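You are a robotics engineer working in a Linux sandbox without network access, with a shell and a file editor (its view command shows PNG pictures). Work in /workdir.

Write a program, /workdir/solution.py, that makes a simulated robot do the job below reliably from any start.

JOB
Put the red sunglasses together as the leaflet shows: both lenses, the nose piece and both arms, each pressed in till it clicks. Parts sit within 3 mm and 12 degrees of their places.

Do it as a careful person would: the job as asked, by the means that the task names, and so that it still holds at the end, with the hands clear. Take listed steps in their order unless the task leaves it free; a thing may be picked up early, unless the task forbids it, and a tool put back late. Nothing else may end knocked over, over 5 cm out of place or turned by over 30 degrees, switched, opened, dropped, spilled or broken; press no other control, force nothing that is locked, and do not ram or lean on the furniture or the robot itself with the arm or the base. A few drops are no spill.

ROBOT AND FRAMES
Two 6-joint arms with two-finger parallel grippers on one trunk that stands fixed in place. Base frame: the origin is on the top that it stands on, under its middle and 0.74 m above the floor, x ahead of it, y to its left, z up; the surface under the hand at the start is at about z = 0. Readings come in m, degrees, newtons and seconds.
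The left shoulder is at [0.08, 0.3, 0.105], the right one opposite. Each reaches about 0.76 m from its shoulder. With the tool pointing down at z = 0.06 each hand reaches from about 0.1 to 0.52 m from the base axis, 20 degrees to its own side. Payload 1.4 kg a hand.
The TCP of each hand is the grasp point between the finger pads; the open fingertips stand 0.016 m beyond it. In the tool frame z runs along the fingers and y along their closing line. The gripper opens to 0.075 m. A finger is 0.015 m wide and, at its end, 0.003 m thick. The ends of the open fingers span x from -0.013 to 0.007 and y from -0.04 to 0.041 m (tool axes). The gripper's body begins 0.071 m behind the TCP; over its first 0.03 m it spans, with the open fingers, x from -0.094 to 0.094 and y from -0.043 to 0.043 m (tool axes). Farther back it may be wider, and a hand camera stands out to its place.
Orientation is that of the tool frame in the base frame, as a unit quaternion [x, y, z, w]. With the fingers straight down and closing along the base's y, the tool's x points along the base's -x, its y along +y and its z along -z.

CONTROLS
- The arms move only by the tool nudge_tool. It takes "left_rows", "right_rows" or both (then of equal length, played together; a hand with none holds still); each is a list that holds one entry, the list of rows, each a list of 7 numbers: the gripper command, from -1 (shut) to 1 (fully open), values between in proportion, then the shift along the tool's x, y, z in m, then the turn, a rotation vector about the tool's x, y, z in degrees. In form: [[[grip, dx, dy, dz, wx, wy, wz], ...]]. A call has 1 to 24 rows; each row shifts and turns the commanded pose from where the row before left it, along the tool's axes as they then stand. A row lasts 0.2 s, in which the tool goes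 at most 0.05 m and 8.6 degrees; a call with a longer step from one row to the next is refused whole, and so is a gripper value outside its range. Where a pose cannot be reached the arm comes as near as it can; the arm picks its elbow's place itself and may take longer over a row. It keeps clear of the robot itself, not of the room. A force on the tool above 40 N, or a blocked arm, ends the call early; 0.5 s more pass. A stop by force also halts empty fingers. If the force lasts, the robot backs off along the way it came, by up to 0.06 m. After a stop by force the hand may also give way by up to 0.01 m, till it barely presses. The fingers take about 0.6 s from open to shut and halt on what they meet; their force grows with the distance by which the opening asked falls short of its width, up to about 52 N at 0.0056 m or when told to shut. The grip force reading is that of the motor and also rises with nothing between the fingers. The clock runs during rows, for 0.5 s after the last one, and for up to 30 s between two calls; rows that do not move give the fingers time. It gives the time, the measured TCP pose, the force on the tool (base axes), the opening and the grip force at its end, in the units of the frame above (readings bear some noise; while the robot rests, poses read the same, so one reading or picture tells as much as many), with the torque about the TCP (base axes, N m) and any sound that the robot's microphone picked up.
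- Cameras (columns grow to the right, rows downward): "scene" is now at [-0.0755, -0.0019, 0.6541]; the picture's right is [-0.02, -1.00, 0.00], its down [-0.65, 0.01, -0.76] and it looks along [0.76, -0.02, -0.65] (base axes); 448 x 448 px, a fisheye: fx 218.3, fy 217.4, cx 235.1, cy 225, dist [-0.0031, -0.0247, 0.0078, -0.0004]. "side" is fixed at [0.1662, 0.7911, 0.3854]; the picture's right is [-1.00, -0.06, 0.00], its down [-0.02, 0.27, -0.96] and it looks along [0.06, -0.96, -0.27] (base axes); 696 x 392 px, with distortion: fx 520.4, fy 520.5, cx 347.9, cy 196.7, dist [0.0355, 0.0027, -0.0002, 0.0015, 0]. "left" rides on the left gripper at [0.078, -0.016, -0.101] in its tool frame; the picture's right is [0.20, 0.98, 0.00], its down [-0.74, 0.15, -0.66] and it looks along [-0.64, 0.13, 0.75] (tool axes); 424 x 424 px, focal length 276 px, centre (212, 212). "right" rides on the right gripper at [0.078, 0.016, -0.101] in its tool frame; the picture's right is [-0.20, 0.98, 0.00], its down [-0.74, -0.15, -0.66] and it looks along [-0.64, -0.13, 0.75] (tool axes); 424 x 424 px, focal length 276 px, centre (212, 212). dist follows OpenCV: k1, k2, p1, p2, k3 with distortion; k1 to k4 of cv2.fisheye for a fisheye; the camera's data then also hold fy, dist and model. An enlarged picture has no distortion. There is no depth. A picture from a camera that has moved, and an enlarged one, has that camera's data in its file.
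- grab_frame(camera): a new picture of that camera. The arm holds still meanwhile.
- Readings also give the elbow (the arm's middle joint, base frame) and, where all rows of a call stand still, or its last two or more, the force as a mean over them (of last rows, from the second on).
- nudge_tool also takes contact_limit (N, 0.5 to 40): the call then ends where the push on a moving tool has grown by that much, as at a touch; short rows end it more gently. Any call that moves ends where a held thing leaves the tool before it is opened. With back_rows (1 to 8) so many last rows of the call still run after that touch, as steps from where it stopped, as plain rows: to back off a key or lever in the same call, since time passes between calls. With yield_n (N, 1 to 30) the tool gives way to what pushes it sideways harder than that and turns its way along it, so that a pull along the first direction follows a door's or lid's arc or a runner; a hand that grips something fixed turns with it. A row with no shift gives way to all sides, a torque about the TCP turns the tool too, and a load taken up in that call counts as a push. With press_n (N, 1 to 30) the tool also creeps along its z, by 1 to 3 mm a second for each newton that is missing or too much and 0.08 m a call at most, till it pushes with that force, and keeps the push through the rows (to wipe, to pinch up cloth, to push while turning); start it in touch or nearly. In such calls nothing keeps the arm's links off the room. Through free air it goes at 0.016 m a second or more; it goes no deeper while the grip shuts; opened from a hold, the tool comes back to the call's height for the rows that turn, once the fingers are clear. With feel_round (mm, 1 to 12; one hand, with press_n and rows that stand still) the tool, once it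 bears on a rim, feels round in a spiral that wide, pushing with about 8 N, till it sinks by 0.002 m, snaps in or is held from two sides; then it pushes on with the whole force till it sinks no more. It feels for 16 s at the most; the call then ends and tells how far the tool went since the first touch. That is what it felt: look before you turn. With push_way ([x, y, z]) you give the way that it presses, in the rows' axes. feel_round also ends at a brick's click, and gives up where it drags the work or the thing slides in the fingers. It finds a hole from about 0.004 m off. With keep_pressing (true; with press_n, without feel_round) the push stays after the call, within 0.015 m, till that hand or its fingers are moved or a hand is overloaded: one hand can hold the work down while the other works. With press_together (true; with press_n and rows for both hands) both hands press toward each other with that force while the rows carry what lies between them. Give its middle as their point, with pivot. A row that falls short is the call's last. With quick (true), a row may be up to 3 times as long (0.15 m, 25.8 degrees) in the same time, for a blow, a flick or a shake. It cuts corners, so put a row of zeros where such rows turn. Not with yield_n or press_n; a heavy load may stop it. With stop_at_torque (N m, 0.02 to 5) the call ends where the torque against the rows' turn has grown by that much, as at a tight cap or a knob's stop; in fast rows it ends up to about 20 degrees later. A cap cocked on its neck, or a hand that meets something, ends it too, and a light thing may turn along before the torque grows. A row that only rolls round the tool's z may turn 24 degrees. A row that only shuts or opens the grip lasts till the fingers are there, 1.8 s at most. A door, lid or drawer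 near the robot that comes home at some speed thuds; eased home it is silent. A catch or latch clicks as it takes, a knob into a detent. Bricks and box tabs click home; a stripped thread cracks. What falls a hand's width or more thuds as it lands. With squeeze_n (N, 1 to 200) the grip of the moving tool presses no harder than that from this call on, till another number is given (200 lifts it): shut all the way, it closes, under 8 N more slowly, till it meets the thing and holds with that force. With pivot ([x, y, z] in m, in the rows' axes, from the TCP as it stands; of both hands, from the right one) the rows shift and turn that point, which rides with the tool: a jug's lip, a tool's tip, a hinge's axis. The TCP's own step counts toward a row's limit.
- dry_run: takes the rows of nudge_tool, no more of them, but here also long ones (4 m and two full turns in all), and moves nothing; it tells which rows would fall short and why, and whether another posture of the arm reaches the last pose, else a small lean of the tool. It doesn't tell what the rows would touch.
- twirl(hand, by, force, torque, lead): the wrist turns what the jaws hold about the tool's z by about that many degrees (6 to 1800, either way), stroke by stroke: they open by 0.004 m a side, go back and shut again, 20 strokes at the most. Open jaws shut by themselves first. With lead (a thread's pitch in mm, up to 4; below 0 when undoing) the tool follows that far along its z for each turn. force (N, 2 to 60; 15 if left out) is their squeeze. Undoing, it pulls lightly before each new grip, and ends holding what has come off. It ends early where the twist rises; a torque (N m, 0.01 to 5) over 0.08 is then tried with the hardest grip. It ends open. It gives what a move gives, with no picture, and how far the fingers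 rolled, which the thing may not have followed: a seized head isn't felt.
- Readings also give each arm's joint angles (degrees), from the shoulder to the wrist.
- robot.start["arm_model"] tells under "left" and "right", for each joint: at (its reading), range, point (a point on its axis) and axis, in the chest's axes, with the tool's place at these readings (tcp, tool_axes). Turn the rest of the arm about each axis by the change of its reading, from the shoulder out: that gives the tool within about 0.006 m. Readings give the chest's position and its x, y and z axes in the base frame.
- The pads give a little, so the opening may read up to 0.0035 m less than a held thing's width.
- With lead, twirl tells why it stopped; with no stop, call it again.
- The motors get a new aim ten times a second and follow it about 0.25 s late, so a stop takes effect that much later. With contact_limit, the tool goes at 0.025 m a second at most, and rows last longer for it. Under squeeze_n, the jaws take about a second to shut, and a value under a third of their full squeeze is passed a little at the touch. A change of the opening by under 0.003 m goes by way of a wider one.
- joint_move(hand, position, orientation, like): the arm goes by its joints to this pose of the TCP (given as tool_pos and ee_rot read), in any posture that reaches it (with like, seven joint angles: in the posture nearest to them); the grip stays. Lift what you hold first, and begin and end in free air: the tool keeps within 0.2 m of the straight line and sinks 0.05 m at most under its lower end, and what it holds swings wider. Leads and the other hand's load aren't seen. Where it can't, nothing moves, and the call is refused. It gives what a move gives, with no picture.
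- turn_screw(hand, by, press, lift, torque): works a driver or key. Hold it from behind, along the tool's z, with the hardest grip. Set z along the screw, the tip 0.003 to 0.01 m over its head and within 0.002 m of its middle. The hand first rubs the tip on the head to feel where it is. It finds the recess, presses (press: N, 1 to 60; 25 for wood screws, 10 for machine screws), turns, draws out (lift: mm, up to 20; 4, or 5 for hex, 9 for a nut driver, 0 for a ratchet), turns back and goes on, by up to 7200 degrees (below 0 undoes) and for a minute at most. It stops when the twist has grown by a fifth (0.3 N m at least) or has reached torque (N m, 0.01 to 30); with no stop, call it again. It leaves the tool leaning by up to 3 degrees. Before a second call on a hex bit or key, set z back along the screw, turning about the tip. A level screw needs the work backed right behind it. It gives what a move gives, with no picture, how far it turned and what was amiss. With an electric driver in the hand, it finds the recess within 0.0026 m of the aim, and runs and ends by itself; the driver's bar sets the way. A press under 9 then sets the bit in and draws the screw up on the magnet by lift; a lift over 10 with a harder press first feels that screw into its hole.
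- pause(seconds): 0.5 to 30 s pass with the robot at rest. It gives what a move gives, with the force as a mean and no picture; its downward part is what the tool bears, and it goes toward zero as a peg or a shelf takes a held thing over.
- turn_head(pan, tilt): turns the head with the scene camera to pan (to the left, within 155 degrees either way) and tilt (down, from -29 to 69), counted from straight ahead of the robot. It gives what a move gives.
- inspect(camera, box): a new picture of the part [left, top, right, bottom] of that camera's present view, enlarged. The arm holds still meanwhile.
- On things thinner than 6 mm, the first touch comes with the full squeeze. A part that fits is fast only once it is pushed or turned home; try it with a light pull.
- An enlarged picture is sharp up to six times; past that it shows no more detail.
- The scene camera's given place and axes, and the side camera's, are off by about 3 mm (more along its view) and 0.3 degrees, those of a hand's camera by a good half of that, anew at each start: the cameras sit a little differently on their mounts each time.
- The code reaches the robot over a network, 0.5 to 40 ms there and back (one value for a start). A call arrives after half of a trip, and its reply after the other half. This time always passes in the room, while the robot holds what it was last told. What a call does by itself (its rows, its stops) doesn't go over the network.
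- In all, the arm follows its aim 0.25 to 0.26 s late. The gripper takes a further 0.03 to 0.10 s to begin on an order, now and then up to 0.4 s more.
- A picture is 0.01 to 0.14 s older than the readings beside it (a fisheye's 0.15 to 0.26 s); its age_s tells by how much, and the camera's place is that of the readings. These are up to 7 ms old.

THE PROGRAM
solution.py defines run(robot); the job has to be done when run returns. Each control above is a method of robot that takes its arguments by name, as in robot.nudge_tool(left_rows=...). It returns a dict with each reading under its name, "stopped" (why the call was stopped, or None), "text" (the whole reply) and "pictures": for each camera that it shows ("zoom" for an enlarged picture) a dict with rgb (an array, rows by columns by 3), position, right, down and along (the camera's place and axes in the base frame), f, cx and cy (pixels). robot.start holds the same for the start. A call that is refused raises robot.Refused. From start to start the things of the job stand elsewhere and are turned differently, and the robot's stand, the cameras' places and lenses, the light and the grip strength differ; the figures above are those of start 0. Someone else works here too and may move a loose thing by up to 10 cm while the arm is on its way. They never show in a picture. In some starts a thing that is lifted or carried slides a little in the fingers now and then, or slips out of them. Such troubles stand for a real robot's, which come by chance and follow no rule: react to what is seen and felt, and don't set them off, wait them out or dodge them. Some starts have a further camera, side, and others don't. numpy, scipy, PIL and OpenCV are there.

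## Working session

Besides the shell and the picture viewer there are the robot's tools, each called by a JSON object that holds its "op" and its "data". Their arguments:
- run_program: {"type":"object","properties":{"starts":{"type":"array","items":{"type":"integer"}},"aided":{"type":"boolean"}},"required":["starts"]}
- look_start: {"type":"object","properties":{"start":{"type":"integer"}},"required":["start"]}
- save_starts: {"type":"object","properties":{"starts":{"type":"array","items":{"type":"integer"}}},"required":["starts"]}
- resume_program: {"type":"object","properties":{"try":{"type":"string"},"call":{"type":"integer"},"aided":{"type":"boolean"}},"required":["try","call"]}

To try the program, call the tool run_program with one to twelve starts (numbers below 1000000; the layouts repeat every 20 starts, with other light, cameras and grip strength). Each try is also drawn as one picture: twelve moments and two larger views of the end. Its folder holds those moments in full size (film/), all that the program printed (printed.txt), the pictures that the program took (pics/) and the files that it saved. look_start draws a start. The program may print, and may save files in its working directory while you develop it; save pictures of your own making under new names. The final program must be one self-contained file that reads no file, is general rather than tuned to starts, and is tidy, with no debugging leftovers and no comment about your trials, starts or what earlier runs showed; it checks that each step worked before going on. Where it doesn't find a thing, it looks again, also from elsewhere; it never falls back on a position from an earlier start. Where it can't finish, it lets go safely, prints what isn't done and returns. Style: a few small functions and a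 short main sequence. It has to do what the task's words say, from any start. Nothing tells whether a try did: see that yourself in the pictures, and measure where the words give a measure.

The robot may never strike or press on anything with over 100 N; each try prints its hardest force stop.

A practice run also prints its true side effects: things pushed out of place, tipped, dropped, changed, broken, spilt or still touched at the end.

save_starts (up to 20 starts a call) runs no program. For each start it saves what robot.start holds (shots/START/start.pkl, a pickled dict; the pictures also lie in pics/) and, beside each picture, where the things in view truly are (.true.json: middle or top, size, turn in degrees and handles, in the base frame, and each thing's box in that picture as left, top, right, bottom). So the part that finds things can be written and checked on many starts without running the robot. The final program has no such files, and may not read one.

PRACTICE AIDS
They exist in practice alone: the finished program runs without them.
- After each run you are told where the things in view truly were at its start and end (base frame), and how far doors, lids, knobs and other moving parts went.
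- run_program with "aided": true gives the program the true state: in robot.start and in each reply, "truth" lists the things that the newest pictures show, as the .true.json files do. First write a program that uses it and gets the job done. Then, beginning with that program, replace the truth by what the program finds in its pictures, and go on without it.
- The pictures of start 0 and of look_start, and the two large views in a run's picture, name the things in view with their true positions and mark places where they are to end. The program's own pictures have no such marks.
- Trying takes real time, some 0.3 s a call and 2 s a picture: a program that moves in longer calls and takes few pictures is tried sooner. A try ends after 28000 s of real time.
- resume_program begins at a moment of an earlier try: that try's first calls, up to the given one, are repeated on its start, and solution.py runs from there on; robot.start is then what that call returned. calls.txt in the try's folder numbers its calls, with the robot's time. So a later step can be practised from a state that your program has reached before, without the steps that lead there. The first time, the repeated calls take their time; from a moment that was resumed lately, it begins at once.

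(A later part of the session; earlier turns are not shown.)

{"op": "run_program", "data": {"starts": [178,183,188,191,197,198,203,217,218,238], "aided": false}}

```text
start 178: the program ran to its end; ended at 343 s after 312 calls; force stops 0; side effects: none; picture: runs/047_start178/film.png
truly, at the start (base frame, m): dark lens middle [0.244, 0.12, 0.024], turned -90.0 degrees; sunglasses arm middle [0.347, 0.112, 0.08], turned -90.0 degrees; dark lens middle [0.244, -0.18, 0.024], turned -90.0 degrees; sunglasses arm middle [0.347, -0.168, 0.08], turned -90.0 degrees; nose piece middle [0.091, 0.078, 0.007], turned 115.0 degrees; green work board middle [0.334, -0.03, 0.019], turned -90.0 degrees; sunglasses frame middle [0.274, -0.03, 0.016], turned -90.0 degrees; leaflet middle [0.633, -0.044, 0.133], turned -92.0 degrees; folded grey t-shirt middle [0.15, 0.648, 0.029], turned -89.0 degrees
truly, at the end (base frame, m): dark lens middle [0.273, 0.004, 0.012], turned -89.0 degrees; sunglasses arm middle [0.274, 0.038, 0.081], turned -90.0 degrees; dark lens middle [0.273, -0.065, 0.012], turned -90.0 degrees; sunglasses arm middle [0.274, -0.099, 0.081], turned -90.0 degrees; nose piece middle [0.274, -0.031, 0.021], turned -90.0 degrees; green work board middle [0.334, -0.03, 0.019], turned -90.0 degrees; sunglasses frame middle [0.273, -0.031, 0.016], turned -90.0 degrees; leaflet middle [0.633, -0.044, 0.133], turned -92.0 degrees
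Setback: the frame is not where it was.
Setback: the frame is not where it was.
calls 312 t 343.0 cpu 33

start 183: the program ran to its end; ended at 317 s after 274 calls; force stops 0; side effects: none; picture: runs/047_start183/film.png
truly, at the start (base frame, m): dark lens middle [0.244, 0.22, 0.024], turned -90.0 degrees; sunglasses arm middle [0.347, 0.212, 0.08], turned -90.0 degrees; dark lens middle [0.244, -0.08, 0.024], turned -90.0 degrees; sunglasses arm middle [0.347, -0.068, 0.08], turned -90.0 degrees; nose piece middle [0.064, 0.056, 0.007], turned -128.0 degrees; green work board middle [0.334, 0.07, 0.019], turned -90.0 degrees; sunglasses frame middle [0.274, 0.07, 0.016], turned -90.0 degrees; leaflet middle [0.635, 0.065, 0.133], turned -89.0 degrees; blue lens blister middle [0.186, 0.289, -0.225], turned 0.0 degrees; blue lens blister middle [0.186, 0.341, -0.225], turned 0.0 degrees; blue lens blister middle [0.186, 0.237, -0.225], turned 0.0 degrees; purple lens blister middle [0.186, -0.201, -0.225], turned 180.0 degrees; blue lens blister middle [0.186, 0.185, -0.225], turned 0.0 degrees; purple lens blister middle [0.186, -0.149, -0.225], turned 180.0 degrees; tower foot middle [0.281, 0.07, -0.171], turned -90.0 degrees
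truly, at the end (base frame, m): dark lens middle [0.275, 0.104, 0.012], turned -89.0 degrees; sunglasses arm middle [0.275, 0.139, 0.081], turned -91.0 degrees; dark lens middle [0.275, 0.035, 0.012], turned -90.0 degrees; sunglasses arm middle [0.276, 0.001, 0.081], turned -89.0 degrees; nose piece middle [0.276, 0.07, 0.021], turned -89.0 degrees; green work board middle [0.334, 0.07, 0.019], turned -90.0 degrees; sunglasses frame middle [0.275, 0.07, 0.016], turned -90.0 degrees; leaflet middle [0.635, 0.065, 0.133], turned -89.0 degrees; blue lens blister middle [0.186, 0.289, -0.225], turned 0.0 degrees; blue lens blister middle [0.186, 0.341, -0.225], turned 0.0 degrees; blue lens blister middle [0.186, 0.237, -0.225], turned 0.0 degrees; purple lens blister middle [0.186, -0.201, -0.225], turned 180.0 degrees; blue lens blister middle [0.186, 0.185, -0.225], turned 0.0 degrees; tower foot middle [0.281, 0.07, -0.171], turned -90.0 degrees; purple lens blister middle [0.186, -0.149, -0.225], turned 180.0 degrees
calls 274 t 317.1 cpu 27

start 188: the program ran to its end; ended at 333 s after 288 calls; force stops 0; side effects: none; picture: runs/047_start188/film.png
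truly, at the start (base frame, m): dark lens middle [0.194, 0.12, 0.024], turned -90.0 degrees; sunglasses arm middle [0.297, 0.112, 0.08], turned -90.0 degrees; dark lens middle [0.194, -0.18, 0.024], turned -90.0 degrees; sunglasses arm middle [0.297, -0.168, 0.08], turned -90.0 degrees; nose piece middle [0.14, 0.156, 0.015], turned 101.0 degrees; leaflet middle [0.571, 0.095, 0.133], turned -89.0 degrees; green work board middle [0.284, -0.03, 0.019], turned -90.0 degrees; sunglasses frame middle [0.224, -0.03, 0.016], turned -90.0 degrees
truly, at the end (base frame, m): dark lens middle [0.223, 0.004, 0.012], turned -90.0 degrees; sunglasses arm middle [0.224, 0.038, 0.081], turned -90.0 degrees; dark lens middle [0.223, -0.065, 0.012], turned -91.0 degrees; sunglasses arm middle [0.223, -0.099, 0.081], turned -89.0 degrees; nose piece middle [0.224, -0.03, 0.021], turned -90.0 degrees; leaflet middle [0.571, 0.095, 0.133], turned -89.0 degrees; green work board middle [0.284, -0.03, 0.019], turned -90.0 degrees; sunglasses frame middle [0.223, -0.03, 0.016], turned -90.0 degrees
calls 288 t 332.6 cpu 24

start 191: the program ran to its end; ended at 369 s after 319 calls; force stops 0; side effects: none; picture: runs/047_start191/film.png
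truly, at the start (base frame, m): dark lens middle [0.244, 0.12, 0.024], turned -90.0 degrees; sunglasses arm middle [0.347, 0.112, 0.08], turned -90.0 degrees; dark lens middle [0.244, -0.18, 0.024], turned -90.0 degrees; sunglasses arm middle [0.347, -0.168, 0.08], turned -90.0 degrees; nose piece middle [0.156, -0.057, 0.01], turned 167.0 degrees; green work board middle [0.334, -0.03, 0.019], turned -90.0 degrees; sunglasses frame middle [0.274, -0.03, 0.016], turned -90.0 degrees; leaflet middle [0.617, 0.028, 0.133], turned -90.0 degrees; folded grey t-shirt middle [0.15, 0.648, 0.029], turned -89.0 degrees
truly, at the end (base frame, m): dark lens middle [0.274, 0.005, 0.012], turned -90.0 degrees; sunglasses arm middle [0.274, 0.039, 0.081], turned -89.0 degrees; dark lens middle [0.274, -0.064, 0.012], turned -89.0 degrees; sunglasses arm middle [0.275, -0.098, 0.081], turned -88.0 degrees; nose piece middle [0.275, -0.03, 0.021], turned -90.0 degrees; green work board middle [0.334, -0.03, 0.019], turned -90.0 degrees; sunglasses frame middle [0.274, -0.03, 0.016], turned -90.0 degrees; leaflet middle [0.617, 0.028, 0.133], turned -90.0 degrees
Setback: the lens slipped out.
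Setback: the nose piece is not to be seen in the hand.
calls 319 t 369.4 cpu 38

start 197: the program ran to its end; ended at 282 s after 263 calls; force stops 0; side effects: none; picture: runs/047_start197/film.png
truly, at the start (base frame, m): dark lens middle [0.244, 0.07, 0.024], turned -90.0 degrees; sunglasses arm middle [0.347, 0.062, 0.08], turned -90.0 degrees; dark lens middle [0.244, -0.23, 0.024], turned -90.0 degrees; sunglasses arm middle [0.347, -0.218, 0.08], turned -90.0 degrees; nose piece middle [0.084, -0.041, 0.007], turned -3.0 degrees; green work board middle [0.334, -0.08, 0.019], turned -90.0 degrees; sunglasses frame middle [0.274, -0.08, 0.016], turned -90.0 degrees; leaflet middle [0.625, -0.084, 0.133], turned -92.0 degrees; folded grey t-shirt middle [0.15, 0.598, 0.029], turned -89.0 degrees; folded grey t-shirt middle [0.157, 0.601, 0.009], turned -91.0 degrees
truly, at the end (base frame, m): dark lens middle [0.274, -0.046, 0.012], turned -90.0 degrees; sunglasses arm middle [0.275, -0.012, 0.081], turned -91.0 degrees; dark lens middle [0.274, -0.115, 0.012], turned -90.0 degrees; sunglasses arm middle [0.275, -0.149, 0.081], turned -87.0 degrees; nose piece middle [0.275, -0.08, 0.021], turned -90.0 degrees; green work board middle [0.334, -0.08, 0.019], turned -90.0 degrees; sunglasses frame middle [0.274, -0.08, 0.016], turned -90.0 degrees; leaflet middle [0.625, -0.084, 0.133], turned -92.0 degrees; folded grey t-shirt middle [0.15, 0.598, 0.029], turned -89.0 degrees; folded grey t-shirt middle [0.157, 0.601, 0.009], turned -91.0 degrees
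calls 263 t 282.3 cpu 23

start 198: the program ran to its end; ended at 338 s after 303 calls; force stops 0; side effects: none; picture: runs/047_start198/film.png
truly, at the start (base frame, m): dark lens middle [0.244, 0.12, 0.024], turned -90.0 degrees; sunglasses arm middle [0.347, 0.112, 0.08], turned -90.0 degrees; dark lens middle [0.244, -0.18, 0.024], turned -90.0 degrees; sunglasses arm middle [0.347, -0.168, 0.08], turned -90.0 degrees; nose piece middle [0.091, 0.078, 0.007], turned 115.0 degrees; green work board middle [0.334, -0.03, 0.019], turned -90.0 degrees; sunglasses frame middle [0.274, -0.03, 0.016], turned -90.0 degrees; leaflet middle [0.633, -0.044, 0.133], turned -92.0 degrees; folded grey t-shirt middle [0.15, 0.648, 0.029], turned -89.0 degrees
truly, at the end (base frame, m): dark lens middle [0.274, 0.005, 0.012], turned -88.0 degrees; sunglasses arm middle [0.273, 0.039, 0.081], turned -87.0 degrees; dark lens middle [0.277, -0.064, 0.012], turned -88.0 degrees; sunglasses arm middle [0.279, -0.098, 0.081], turned -87.0 degrees; nose piece middle [0.276, -0.029, 0.021], turned -90.0 degrees; green work board middle [0.334, -0.03, 0.019], turned -90.0 degrees; sunglasses frame middle [0.275, -0.03, 0.016], turned -88.0 degrees; leaflet middle [0.633, -0.044, 0.133], turned -92.0 degrees
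calls 303 t 337.7 cpu 27

start 203: the program ran to its end; ended at 432 s after 350 calls; force stops 0; side effects: none; picture: runs/047_start203/film.png
truly, at the start (base frame, m): dark lens middle [0.244, 0.22, 0.024], turned -90.0 degrees; sunglasses arm middle [0.347, 0.212, 0.08], turned -90.0 degrees; dark lens middle [0.244, -0.08, 0.024], turned -90.0 degrees; sunglasses arm middle [0.347, -0.068, 0.08], turned -90.0 degrees; nose piece middle [0.064, 0.056, 0.007], turned -128.0 degrees; green work board middle [0.334, 0.07, 0.019], turned -90.0 degrees; sunglasses frame middle [0.274, 0.07, 0.016], turned -90.0 degrees; leaflet middle [0.635, 0.065, 0.133], turned -89.0 degrees
truly, at the end (base frame, m): dark lens middle [0.273, 0.105, 0.012], turned -90.0 degrees; sunglasses arm middle [0.273, 0.139, 0.081], turned -92.0 degrees; dark lens middle [0.273, 0.036, 0.012], turned -90.0 degrees; sunglasses arm middle [0.274, 0.002, 0.081], turned -89.0 degrees; nose piece middle [0.274, 0.07, 0.021], turned -90.0 degrees; green work board middle [0.334, 0.07, 0.019], turned -90.0 degrees; sunglasses frame middle [0.273, 0.07, 0.016], turned -90.0 degrees; leaflet middle [0.635, 0.065, 0.133], turned -89.0 degrees
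Setback: the nose piece is not where it was.
Setback: the nose piece is not where it was.
calls 350 t 431.6 cpu 57

start 217: the program ran to its end; ended at 292 s after 274 calls; force stops 0; side effects: none; picture: runs/047_start217/film.png
truly, at the start (base frame, m): dark lens middle [0.244, 0.07, 0.024], turned -90.0 degrees; sunglasses arm middle [0.347, 0.062, 0.08], turned -90.0 degrees; dark lens middle [0.244, -0.23, 0.024], turned -90.0 degrees; sunglasses arm middle [0.347, -0.218, 0.08], turned -90.0 degrees; nose piece middle [0.084, -0.041, 0.007], turned -3.0 degrees; green work board middle [0.334, -0.08, 0.019], turned -90.0 degrees; sunglasses frame middle [0.274, -0.08, 0.016], turned -90.0 degrees; leaflet middle [0.625, -0.084, 0.133], turned -92.0 degrees; folded grey t-shirt middle [0.15, 0.598, 0.029], turned -89.0 degrees; folded grey t-shirt middle [0.157, 0.601, 0.009], turned -91.0 degrees
truly, at the end (base frame, m): dark lens middle [0.274, -0.045, 0.012], turned -89.0 degrees; sunglasses arm middle [0.274, -0.011, 0.081], turned -90.0 degrees; dark lens middle [0.274, -0.114, 0.012], turned -90.0 degrees; sunglasses arm middle [0.275, -0.148, 0.081], turned -89.0 degrees; nose piece middle [0.275, -0.08, 0.021], turned -87.0 degrees; green work board middle [0.334, -0.08, 0.019], turned -90.0 degrees; sunglasses frame middle [0.274, -0.079, 0.016], turned -89.0 degrees; leaflet middle [0.625, -0.084, 0.133], turned -92.0 degrees; folded grey t-shirt middle [0.15, 0.598, 0.029], turned -89.0 degrees; folded grey t-shirt middle [0.157, 0.601, 0.009], turned -91.0 degrees
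calls 274 t 291.9 cpu 22

start 218: the program ran to its end; ended at 317 s after 274 calls; force stops 0; side effects: none; picture: runs/047_start218/film.png
truly, at the start (base frame, m): dark lens middle [0.244, 0.12, 0.024], turned -90.0 degrees; sunglasses arm middle [0.347, 0.112, 0.08], turned -90.0 degrees; dark lens middle [0.244, -0.18, 0.024], turned -90.0 degrees; sunglasses arm middle [0.347, -0.168, 0.08], turned -90.0 degrees; nose piece middle [0.091, 0.078, 0.007], turned 115.0 degrees; green work board middle [0.334, -0.03, 0.019], turned -90.0 degrees; sunglasses frame middle [0.274, -0.03, 0.016], turned -90.0 degrees; leaflet middle [0.633, -0.044, 0.133], turned -92.0 degrees; folded grey t-shirt middle [0.15, 0.648, 0.029], turned -89.0 degrees
truly, at the end (base frame, m): dark lens middle [0.274, 0.005, 0.012], turned -89.0 degrees; sunglasses arm middle [0.274, 0.039, 0.081], turned -90.0 degrees; dark lens middle [0.275, -0.064, 0.012], turned -89.0 degrees; sunglasses arm middle [0.276, -0.098, 0.081], turned -88.0 degrees; nose piece middle [0.275, -0.03, 0.021], turned -85.0 degrees; green work board middle [0.334, -0.03, 0.019], turned -90.0 degrees; sunglasses frame middle [0.274, -0.03, 0.016], turned -89.0 degrees; leaflet middle [0.633, -0.044, 0.133], turned -92.0 degrees
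calls 274 t 317.2 cpu 25

start 238: the program ran to its end; ended at 325 s after 302 calls; force stops 0; side effects: none; picture: runs/047_start238/film.png
truly, at the start (base frame, m): dark lens middle [0.244, 0.12, 0.024], turned -90.0 degrees; sunglasses arm middle [0.347, 0.112, 0.08], turned -90.0 degrees; dark lens middle [0.244, -0.18, 0.024], turned -90.0 degrees; sunglasses arm middle [0.347, -0.168, 0.08], turned -90.0 degrees; nose piece middle [0.091, 0.078, 0.007], turned 115.0 degrees; green work board middle [0.334, -0.03, 0.019], turned -90.0 degrees; sunglasses frame middle [0.274, -0.03, 0.016], turned -90.0 degrees; leaflet middle [0.633, -0.044, 0.133], turned -92.0 degrees; folded grey t-shirt middle [0.15, 0.648, 0.029], turned -89.0 degrees
truly, at the end (base frame, m): dark lens middle [0.273, 0.004, 0.012], turned -89.0 degrees; sunglasses arm middle [0.274, 0.038, 0.081], turned -90.0 degrees; dark lens middle [0.274, -0.065, 0.012], turned -89.0 degrees; sunglasses arm middle [0.275, -0.099, 0.081], turned -89.0 degrees; nose piece middle [0.274, -0.03, 0.021], turned -92.0 degrees; green work board middle [0.334, -0.03, 0.019], turned -90.0 degrees; sunglasses frame middle [0.273, -0.031, 0.016], turned -90.0 degrees; leaflet middle [0.633, -0.044, 0.133], turned -92.0 degrees
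calls 302 t 325.0 cpu 23
```

```bash
cd /workdir; grep -B7 -A3 "frame is not" runs/047_start178/log.txt | cut -c1-200; echo ----; grep -B14 -A3 "not to be seen" runs/047_start191/log.txt | cut -c1-200; echo ----;  awk '/fit_part +nose/{p=1} p' runs/047_start203/log.txt | cut -c1-200 | head -42
```

```text
[8] survey frame [275. -28.   8.] 0; arm [ 355. -168.   12.] -0; arm [355. 113.  12.] 1; lens [243. 122.  22.] -0; lens [ 244. -178.   22.] 1; nose piece [84. 77.  0.] -156 hints []
[13 t12] go_and_watch left [281.8  12.2  82.3] [179.7 -10.1  60.4]
   001_frame l q0.53 [10.57 17.27 -3.24] [0.3 0.5 0.8]
Setback: the frame is not where it was.
[14 t12] back_off 
[25] survey frame [275. -28.   8.] 0; arm [ 355. -168.   12.] -0; arm [355. 113.  12.] 1; lens [243. 122.  22.] -0; lens [ 244. -178.   22.] 1; nose piece [84. 77.  0.] -156 hints []
[29 t30] go_and_watch left [283.5  11.2  80.6] [-179.8  -10.5   60.3]
   002_frame l q0.54 [ 8.91 16.49 -2.34] [0.7 0.6 0.8]
Setback: the frame is not where it was.
[30 t30] back_off 
[42] survey frame [275. -28.   8.] 0; arm [ 355. -168.   12.] -0; arm [355. 113.  12.] 1; lens [243. 122.  22.] 0; lens [ 244. -178.   22.] 1; nose piece [84. 77.  0.] -154 hints []
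[46 t49] go_and_watch left [285.9  12.8  79.8] [179.7 -10.2  60.2]
----
[138 t166] look_closely nose piece [153.  -60.2   2.3] [  25.7    4.4 -101.9]
[138 t166] plan left grip 1 skew 0 at [153.  -60.2   2.3] [  25.7    4.4 -101.9] stop False
[138 t166] hover 
   039_thing l q0.76 [ 0.94  3.72 -0.01] [-0.4  0.9  1.4]
   040_thing l q0.89 [ 0.83 -0.42  0.19] [2.2 0.9 0.4]
   041_thing l q0.87 [ 0.89 -0.69 -0.2 ] [ 0.2 -0.7 -0.3]
   042_thing l q0.86 [-0.5   0.96 -0.91] [-0.2 -0.   0.1]
[167 t204] take w 13.1 held [ 0.09  2.3  -0.89] [ 0.8  0.4 -0.3]
   043_frame l q0.94 [-3.21 -2.64  2.33] [-0.2  1.6  0.5]
[171 t212] go_and_watch right [ 241.  -197.2  112.6] [-179.6   25.3  -90.1]
   045_frame l q0.95 [-0.62  0.87 -0.61] [-0.   0.8 -0. ]
   047_frame r q0.82 [-1.07  2.69 -1.77] [0.3 0.8 0.2]
   049_load l q0.46 [ 0.77 -1.36  0.41] [-0.1  0.   2.9]
[173 t212] sight_load False err [20.73  3.91 39.62] [ 0.5 -3.5 -0.5] held [ 0.09  2.3  -0.89] [ 0.8  0.4 -0.3]
Setback: the nose piece is not to be seen in the hand.
[173 t212] back_off 
[184] survey frame [269. -27.   8.] 0; arm [348. 113.  12.] 1; arm [ 348. -166.   12.] -0 hints [('lens', array([270., -64.,  10.]))]
[184 t222] fit_part  nose piece
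----
[112 t127] fit_part  nose piece
[117 t141] go_and_watch left [113.9  94.1 118.5] [180.  -10.2  15. ]
   039_close nose piece q0.85 [75.4 59.1  0.1] [  0.6  -1.1 -37.2]
[118 t141] look_closely nose piece [75.4 59.1  0.1] [  0.6  -1.1 -37.2]
[118 t141] plan left grip 1 skew 0 at [75.4 59.1  0.1] [  0.6  -1.1 -37.2] stop False
[118 t141] hover 
[122 t154] go_and_watch left [ 27.6 154.8  89.3] [-179.8    9.5  104.9]
   040_thing l q0.88 [ 2.9  -3.38 -3.32] [ 0.1  1.1 -0.5]
   041_thing l q0.00 [0. 0. 0.] [-0.  0.  0.]
[126 t156] look_closely 
Setback: the nose piece is not where it was.
[126 t156] back_off 
[138] survey frame [272.  77.   8.] 0; arm [353. -64.  12.] -0; arm [352. 218.  12.] 1 hints [('nose piece', array([ 66., -26.,   7.])), ('nose piece', array([245., 228.,  15.]))]
[138 t166] fit_part  nose piece
[140 t175] go_and_watch right [154.8 -49.5 129.8] [180.  -10.2   0.2]
   042_close nose piece q0.91 [ 68.3 -26.1   0. ] [  0.4  -0.2 -56.8]
[141 t175] look_closely nose piece [ 68.3 -26.1   0. ] [  0.4  -0.2 -56.8]
[141 t175] plan right grip 6 skew 12 at [ 68.3 -26.1   0. ] [  0.4  -0.2 -56.8] stop [374.   90.9   8. ] [  0.    0.  -59.9]
[141 t175] hover 
[145 t191] go_and_watch right [ 86.5 -84.5  41.7] [-179.7   24.6  -59.9]
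   043_thing r q0.94 [0.37 0.41 2.94] [ 0.3  0.6 -1.2]
   044_thing r q0.81 [ 0.56 -2.72  0.86] [-3.2 -0.2  0.8]
   045_thing r q0.79 [ 1.06  0.6  -0.77] [-0.2 -0.7 -0. ]
   046_thing r q0.59 [ 0.08 -0.51  0.78] [-0.6 -0.4  0.3]
   take failed: width 33.4 want 13.2
Setback: the nose piece is not where it was.
[155 t202] back_off 
[166] survey frame [272.  77.   8.] 0; arm [353. -64.  12.] -0; arm [352. 218.  12.] 1 hints [('nose piece', array([ 66., -26.,   7.]))]
[166 t210] fit_part  nose piece
[168 t220] go_and_watch right [154.2 -46.7 132.9] [-179.7  -10.     0.1]
   047_close nose piece q0.93 [ 69.  -26.4   0. ] [  0.3   0.  -57.1]
[169 t220] look_closely nose piece [ 69.  -26.4   0. ] [  0.3   0.  -57.1]
[169 t220] plan right grip 6 skew 12 at [ 69.  -26.4   0. ] [  0.3   0.  -57.1] stop [374.   90.9   8. ] [  0.    0.  -59.9]
[169 t220] hover 
[173 t237] go_and_watch right [ 177.9 -113.1   56.2] [-179.9   24.7  -30.2]
   048_thing r q0.99 [ 2.01 -2.97  0.27] [-0.1 -1.3  1. ]
   049_thing r q0.84 [-0.65 -2.74  1.04] [-2.5 -0.1 -1.2]
   050_thing r q0.82 [ 0.22  0.07 -0.76] [-0.6  0.3 -0.1]
   051_thing r q0.74 [ 0.23 -0.24 -0.17] [-2.5 -0.1  0.2]
   052_thing r q0.91 [0.16 1.27 1.58] [ 4.8 -0.1 -0.2]
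[193 t257] take w 12.1 held [-0.68 -0.85 -0.12] [-0.4  0.1  0.3]
[193 t257] set_down right
```

```bash
cd /workdir && wc -l src/*.py && cat src/k_work.py
```

```text
   83 src/a_head.py
   74 src/b_shapes.py
  216 src/c_sight.py
   28 src/d_kin.py
  231 src/e_hand.py
   57 src/f_route.py
  158 src/g_things.py
   87 src/h_survey.py
  136 src/i_bench.py
  116 src/j_plan.py
  342 src/k_work.py
 1528 total


# ---------------------------------------------------------------- looking with the hands

def go_and_watch(bench, hand, points, margin=18, across=None, steep=0):
    hand.learn()
    room = bench.room(hand)
    room.balls = np.r_[room.balls, balls_on(points, np.eye(4))]
    for tool in viewpoints(hand, room, thinned(points, 12), margin, across, steep)[:6]:
        with suppress(Trouble):
            route = plan_route(hand, tool, room, margin)
            break
    else:
        raise Trouble(f'no place for the {hand.name} hand to look from')
    follow(hand, route)


def sight_frame(bench, hand, reach, also=np.empty((0, 3))):
    """Correct a hand's pose by the frame, which may show up to reach millimetres off. Returns the picture."""
    frame = bench.frame
    picture = hand.look(np.r_[frame.points, also], reach)
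    for reach in sorted({reach, 4}, reverse=True):
        view, lean = bench.view(hand, picture, frame), 0.6 + reach / 25
        start = slide(frame.shape, redness, [frame.pose], [view], reach)[0]
        doubt = (reach, reach, reach, lean, lean, 3)
        seen, quality = fit(frame.shape, redness, frame.pose, [view], doubt, (5, 3, 2, 1.2, 0.7, 0.5), start)
        if quality < 0.55:
            raise Trouble('the frame is not where it was')
        hand.correct(frame.pose @ inv(seen), frame.middle, turned=True)
    return picture


def sight_thing(bench, hand, thing, reach):
    """Correct a hand's position by a thing that shows up to reach millimetres off, and the thing's attitude.

    Returns whether it showed."""
    thing = thing.block or thing
    view = bench.view(hand, hand.look(thing.points, reach + 3), thing)
    start = slide(thing.shape, thing.tint, [thing.pose], [view], reach)[0]
    seen, quality = fit(thing.shape, thing.tint, thing.pose, [view], (reach, reach, reach, thing.lean, thing.lean, 8), start=start)
    if quality > 0.6:
        error = pose(thing.middle - place(seen, thing.kind.middle))
        hand.correct(error, thing.middle)
        thing.pose = error @ (right_way_round(view, seen) if thing.kind is NOSE else seen)
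    return quality > 0.6


def sight_load(bench, hand, reach):
    """Measure where the load is in relation to the frame. Returns whether it showed well enough.

    A lens is large enough for one camera to tell its distance; for the other parts the free hand watches from the side."""
    kind = hand.load.kind
    lookers = [hand] if kind is LENS else [hand, bench.other(hand)]
    pictures = [sight_frame(bench, each, reach, lower_part(carried(hand))) for each in lookers]
    views = [bench.view(each, picture, hand.load) for each, picture in zip(lookers, pictures)]
    seen, quality = find_in_jaws(kind, carried(hand).pose, views, hand.pose @ shift(z=10), reach / 7)
    if quality > 0.5:
        hand.load.pose = inv(hand.pose) @ seen
    return quality > 0.5


def find_in_jaws(kind, guess, views, pads, slack):
    """Refine a held part's pose: by about slack millimetres, unless the views show that it has slid or swung between the pads."""
    def refined(start, doubt=np.array([1, 0.4, 1, 0.4, 0.7, 1]) * slack):
        return fit(kind.shape, kind.tint, guess, views, doubt, (3, 2.5, 2, 1.6, 1.3, 1.3), start, pads)

    seen, quality = refined(guess)
    if quality > 0.9:
        return seen, quality
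    swung = [pads @ turn('y', angle) @ inv(pads) @ guess for angle in range(-24, 25, 4)]
    starts = [seen] + slide(kind.shape, kind.tint, swung, views, 12, pads[:3, [0, 2]])[:3]
    other, better = max((refined(start, (5, 1, 5, 1, 8, 3)) for start in starts), key=lambda result: result[1])
    if better < quality + 0.08:
        return seen, quality
    slid = norm(place(other, kind.points) - place(guess, kind.points), axis=1).max() > 3.5 * MM
    return (other, better) if slid else refined(other)


def lower_part(thing):
    points = thing.points
    return points[points[:, 2] < points[:, 2].min() + 55 * MM]


def look_closely(bench, hand, points):
    """Add to the loose parts those that the hand's camera shows round the points."""
    if norm(points.mean(0) - bench.frame.middle) < 0.1:
        sight_frame(bench, hand, 15)
    bench.gather(bench.view(hand, hand.look(points, 20)), close=True)


def search(bench, kind):
    """Look with the hands for parts that the head is not sure of: at the doubtful places first, then all over the board."""
    square, done = brick(-55, 55, -55, 55, 0, 0), []
    patches = [place(bench.board @ shift(x, y), square) for y in (0, 130, -130, 260, -260) for x in (80, -60, -200)]
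    while bench.missing(kind):
        hint = next((thing for thing in bench.hints if thing.kind is kind and not near(thing.middle, done, 25)), None)
        if not (hint or patches):
            raise Trouble(f'no {kind.name} is to be seen')
        points = hint.points if hint else patches.pop(0)
        hand, eye = bench.hands[int(points[:, 1].mean() < 0)], None
        for each in bench.hands:
            if each is not hand or each.grip < 1:
                park(bench, each)
        for _ in range(2 if hint else 1):
            with suppress(Trouble):
                if bench.missing(kind):
                    go_and_watch(bench, hand, points, across=eye, steep=2)
                    eye = hand.camera[:3, 3]
                    look_closely(bench, hand, points)
        done += [hint] * bool(hint)


# ---------------------------------------------------------------- the steps

def park(bench, hand):
    travel(hand, hand.model(hand.home, hand.errors), bench.room(hand))
    if not hand.load and hand.grip < 1:
        hand.jaws(75)


def hover(bench, thing, how):
    """Bring the hand over a part. Returns whether the plan still holds."""
    hand, expected = how.hand, thing.pose
    tool, _ = aim(bench, thing.as_gripped @ turn('z', how.skew), how.grip)
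    above = raised(tool, 25)
    park(bench, bench.other(hand))
    hand.jaws(how.grip.opening)
    if not (hand.may_go(tool) and hand.may_go(above)):
        bench.misses += [(how, thing)] * 2
        return False
    if bench.room(hand, skip=[thing]).gap(above) < 12:
        go_and_watch(bench, hand, thing.points)
        sight_thing(bench, hand, thing, 14)
    travel(hand, above, bench.room(hand))
    if sight_thing(bench, hand, thing, 14):
        return apart(expected, thing.pose)[1] < 6
    bench.loose.remove(thing)
    look_closely(bench, hand, thing.points)
    if bench.missing(thing.kind):
        raise Trouble(f'the {thing.kind.name} is not where it was')
    return False


def take(bench, thing, how):
    """Pick up the part under the hand and lift it clear."""
    kind, hand, grip, skew = thing.kind, how.hand, how.grip, turn('z', how.skew)
    for height in (12, 3, 0):
        hand.settle(raised(aim(bench, thing.as_gripped @ skew, grip)[0], height), 5)
        if not sight_thing(bench, hand, thing, 4):
            raise Trouble(f'the {kind.name} is not where it was')
    hand.settle(aim(bench, thing.as_gripped @ skew, grip)[0], 5)
    hand.jaws(0, squeeze_n=SQUEEZE[kind])
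    if abs(hand.width - grip.width) > 2.5:
        raise Trouble(f'the {kind.name} was not caught')
    bench.loose.remove(thing)
    hand.load, hand.hold, hand.origin = Thing(kind, inv(hand.pose) @ thing.as_gripped @ skew), grip, thing
    hand.rise(LIFT[kind])


def let_go(hand):
    """Open the jaws and rise from the part."""
    hand.load = None
    hand.jaws(hand.hold.width + 9)
    hand.rise(22)
    hand.jaws(hand.hold.opening)


def set_down(bench, hand, there):
    """Put the load down so that it becomes this thing."""
    tool = there.pose @ hand.hold.roll @ inv(hand.load.pose)
    travel(hand, shift(z=LIFT[there.kind]) @ tool, bench.room(hand))
    if there.block and not sight_thing(bench, hand, there, 12):
        raise Trouble('the block is not to be seen')
    hand.settle(shift(z=BLOCK_DEPTH + 3 if there.block else 10) @ tool, 4)
    hand.press(3)
    bench.loose.append(there)
    let_go(hand)


def come_down(hand, tool):
    """Go to a nearby pose from above, and always from the same side, so that the joints' play is taken up alike."""
    sideways = np.cross([0, 0, 1], tool[:3, 3] - [0.06, 0.3 * hand.side, 0])
    path = [shift(*sideways / norm(sideways) * aside) @ shift(z=up) @ tool
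            for aside, up in ((0, 5), (4, 8), (2, 6), (0, 4), (0, 2), (0, 0))]
    hand.trace(between(hand.pose, path[0], 5, 3) + path[1:])


def line_up(bench, hand, seat):
    """Measure the load well over its seat, then bring it just short of it."""
    goal = target = bench.frame.pose @ seat.pose @ shift(z=seat.entry + 1.5)
    if not sight_load(bench, hand, 15):
        raise Trouble(f'the {seat.name} is not to be seen in the hand')
    for attempt in range(12):
        come_down(hand, target @ inv(hand.load.pose))
        sight_load(bench, hand, 4)
        error = offset(goal, carried(hand).pose) / UNITS
        if norm(error[:2]) < seat.play * (0.45 + 0.05 * attempt) and error[2] < 1.6 and norm(error[3:]) < 2:
            return
        target = goal @ shift(*error[:3] * (0.4 if norm(error[:3]) < 2.5 else 0))
    raise Trouble(f'the {seat.name} could not be lined up')


def clicks(hand, force):
    hand.press(force)
    return 'snap' in hand.heard or 'click' in hand.heard


def plug_in(bench, hand, seat):
    """Press a nose piece or an arm home while holding it."""
    goal = bench.frame.pose @ seat.pose
    go_and_watch(bench, bench.other(hand), lower_part(Thing(seat.kind, goal @ shift(z=seat.entry))), across=hand.camera[:3, 3])
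    for _ in range(4):
        line_up(bench, hand, seat)
        hand.move(shift(z=-4) @ hand.pose, 1.01)
        for force in (5, 8, 12, 16):
            if clicks(hand, force):
                return
            sight_load(bench, hand, 4)
            if offset(goal, carried(hand).pose)[2] / MM > seat.entry - 2:
                break
        hand.rise(seat.entry)
        hand.move(goal @ shift(*seat.clear) @ inv(hand.load.pose), 4)
    raise Trouble(f'the {seat.name} does not go in')


def lay_in(bench, hand, seat):
    """Lay a lens in its rim. Should an edge land on the rim, the jaws nudge it in as they close up again."""
    line_up(bench, hand, seat)
    tips_over_rim = offset(bench.frame.pose, hand.pose @ shift(z=16))[2] / MM - RIM_HEIGHT
    hand.move(shift(z=0.4 - tips_over_rim) @ hand.pose, 1)
    hand.load = None
    for spare in (4.5, 1):
        hand.jaws(hand.hold.width + spare)
    let_go(hand)


def press_lens(bench, hand, seat):
    """Press the lens that lies in a rim home with the shut fingers."""
    either_way = [bench.frame.pose @ seat.pose @ shift(z=22) @ grip.pose for grip in GRIPS[LENS][:2]]
    above = min(either_way, key=lambda tool: abs(hand.angles(tool)[5]))
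    hand.jaws(0)
    travel(hand, above, bench.room(hand))
    sight_frame(bench, hand, 10)
    hand.settle(shift(z=-12) @ above, 5, within=1)
    if not any(clicks(hand, force) for force in (5, 8, 12)):
        bench.stuck = True
        raise Trouble(f'the {seat.name} does not go in')


def fetch(bench, seat):
    """Get a part for this seat into a hand, in a grip that lets it be fitted. Returns the hand.

    A lens that lies in its rim already is left there, unless it has just refused to go in."""
    goal, stuck, bench.stuck = bench.frame.pose @ seat.pose, bench.stuck, False
    for _ in range(24):
        search(bench, seat.kind)
        thing = min((thing for thing in bench.loose if thing.kind is seat.kind), key=lambda thing: norm(thing.middle - goal[:3, 3]))
        if seat.kind is LENS and near(goal[:3, 3], [thing], 4) and not stuck:
            bench.loose.remove(thing)
            return bench.hands[int(goal[1, 3] < bench.frame.middle[1])]
        how = plan(bench, thing, seat)
        try:
            if not hover(bench, thing, how):
                continue
            take(bench, thing, how)
        except Trouble:
            bench.misses.append((how, thing))
            raise
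        if how.stop is None:
            return how.hand
        set_down(bench, how.hand, Thing(seat.kind, how.stop))
        if thing.pose[2, 2] < 0.5 and seat.kind is NOSE:
            bench.hints = [bench.loose.pop()]
    raise Trouble(f'no grip on the {seat.name} lets it be fitted')


def fit_part(bench, seat):
    hand = next((hand for hand in bench.hands if hand.load), None) or fetch(bench, seat)
    goal, hand.heard = bench.frame.pose @ seat.pose, ''
    park(bench, bench.other(hand))
    if hand.load:
        travel(hand, goal @ shift(*seat.clear) @ inv(hand.load.pose), bench.room(hand))
        sight_frame(bench, hand, 20)
        (lay_in if seat.kind is LENS else plug_in)(bench, hand, seat)
    if seat.kind is LENS:
        press_lens(bench, hand, seat)
    bench.seated.append(Thing(seat.kind, goal))
    bench.empty.remove(seat)
    if hand.load:
        let_go(hand)
    else:
        hand.rise(25)


def back_off(bench):
    """Rise from the work and clear the head's view."""
    for hand in bench.hands:
        if not hand.load and hand.grip == -1 and hand.width > 1:
            hand.jaws(hand.width + 9)
        if bench.room(hand).free(hand.pose) < 12:
            hand.rise(22)
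    for hand in sorted(bench.hands, key=lambda hand: apart(hand.pose, hand.model(hand.home, hand.errors))[0]):
        park(bench, hand)


def get_bearings(bench):
    """Find everything, and let each hand learn by the frame where it truly is."""
    if bench.frame:
        back_off(bench)
    bench.survey()
    for hand in (hand for hand in bench.hands if not hand.errors.any()):
        park(bench, bench.other(hand))
        hand.find_mount()
        go_and_watch(bench, hand, bench.frame.points, 30)
        sight_frame(bench, hand, 40)
        hand.learn()


def finish(bench):
    """Put back what is still held, and take the hands away."""
    for hand in bench.hands:
        with suppress(Trouble, bench.robot.Refused):
            if hand.load:
                back_off(bench)
                set_down(bench, hand, hand.origin)
    with suppress(Trouble, bench.robot.Refused):
        if bench.frame:
            back_off(bench)


def run(robot):
    bench = Bench(robot)
    for _ in range(10):
        try:
            get_bearings(bench)
            while bench.empty:
                fit_part(bench, bench.empty[0])
            break
        except (Trouble, robot.Refused) as trouble:
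            print(f'Setback: {trouble}.')
    finish(bench)
    print('Not fitted: ' + ', '.join(seat.name for seat in bench.empty) if bench.empty else 'All five parts have clicked in.')
```

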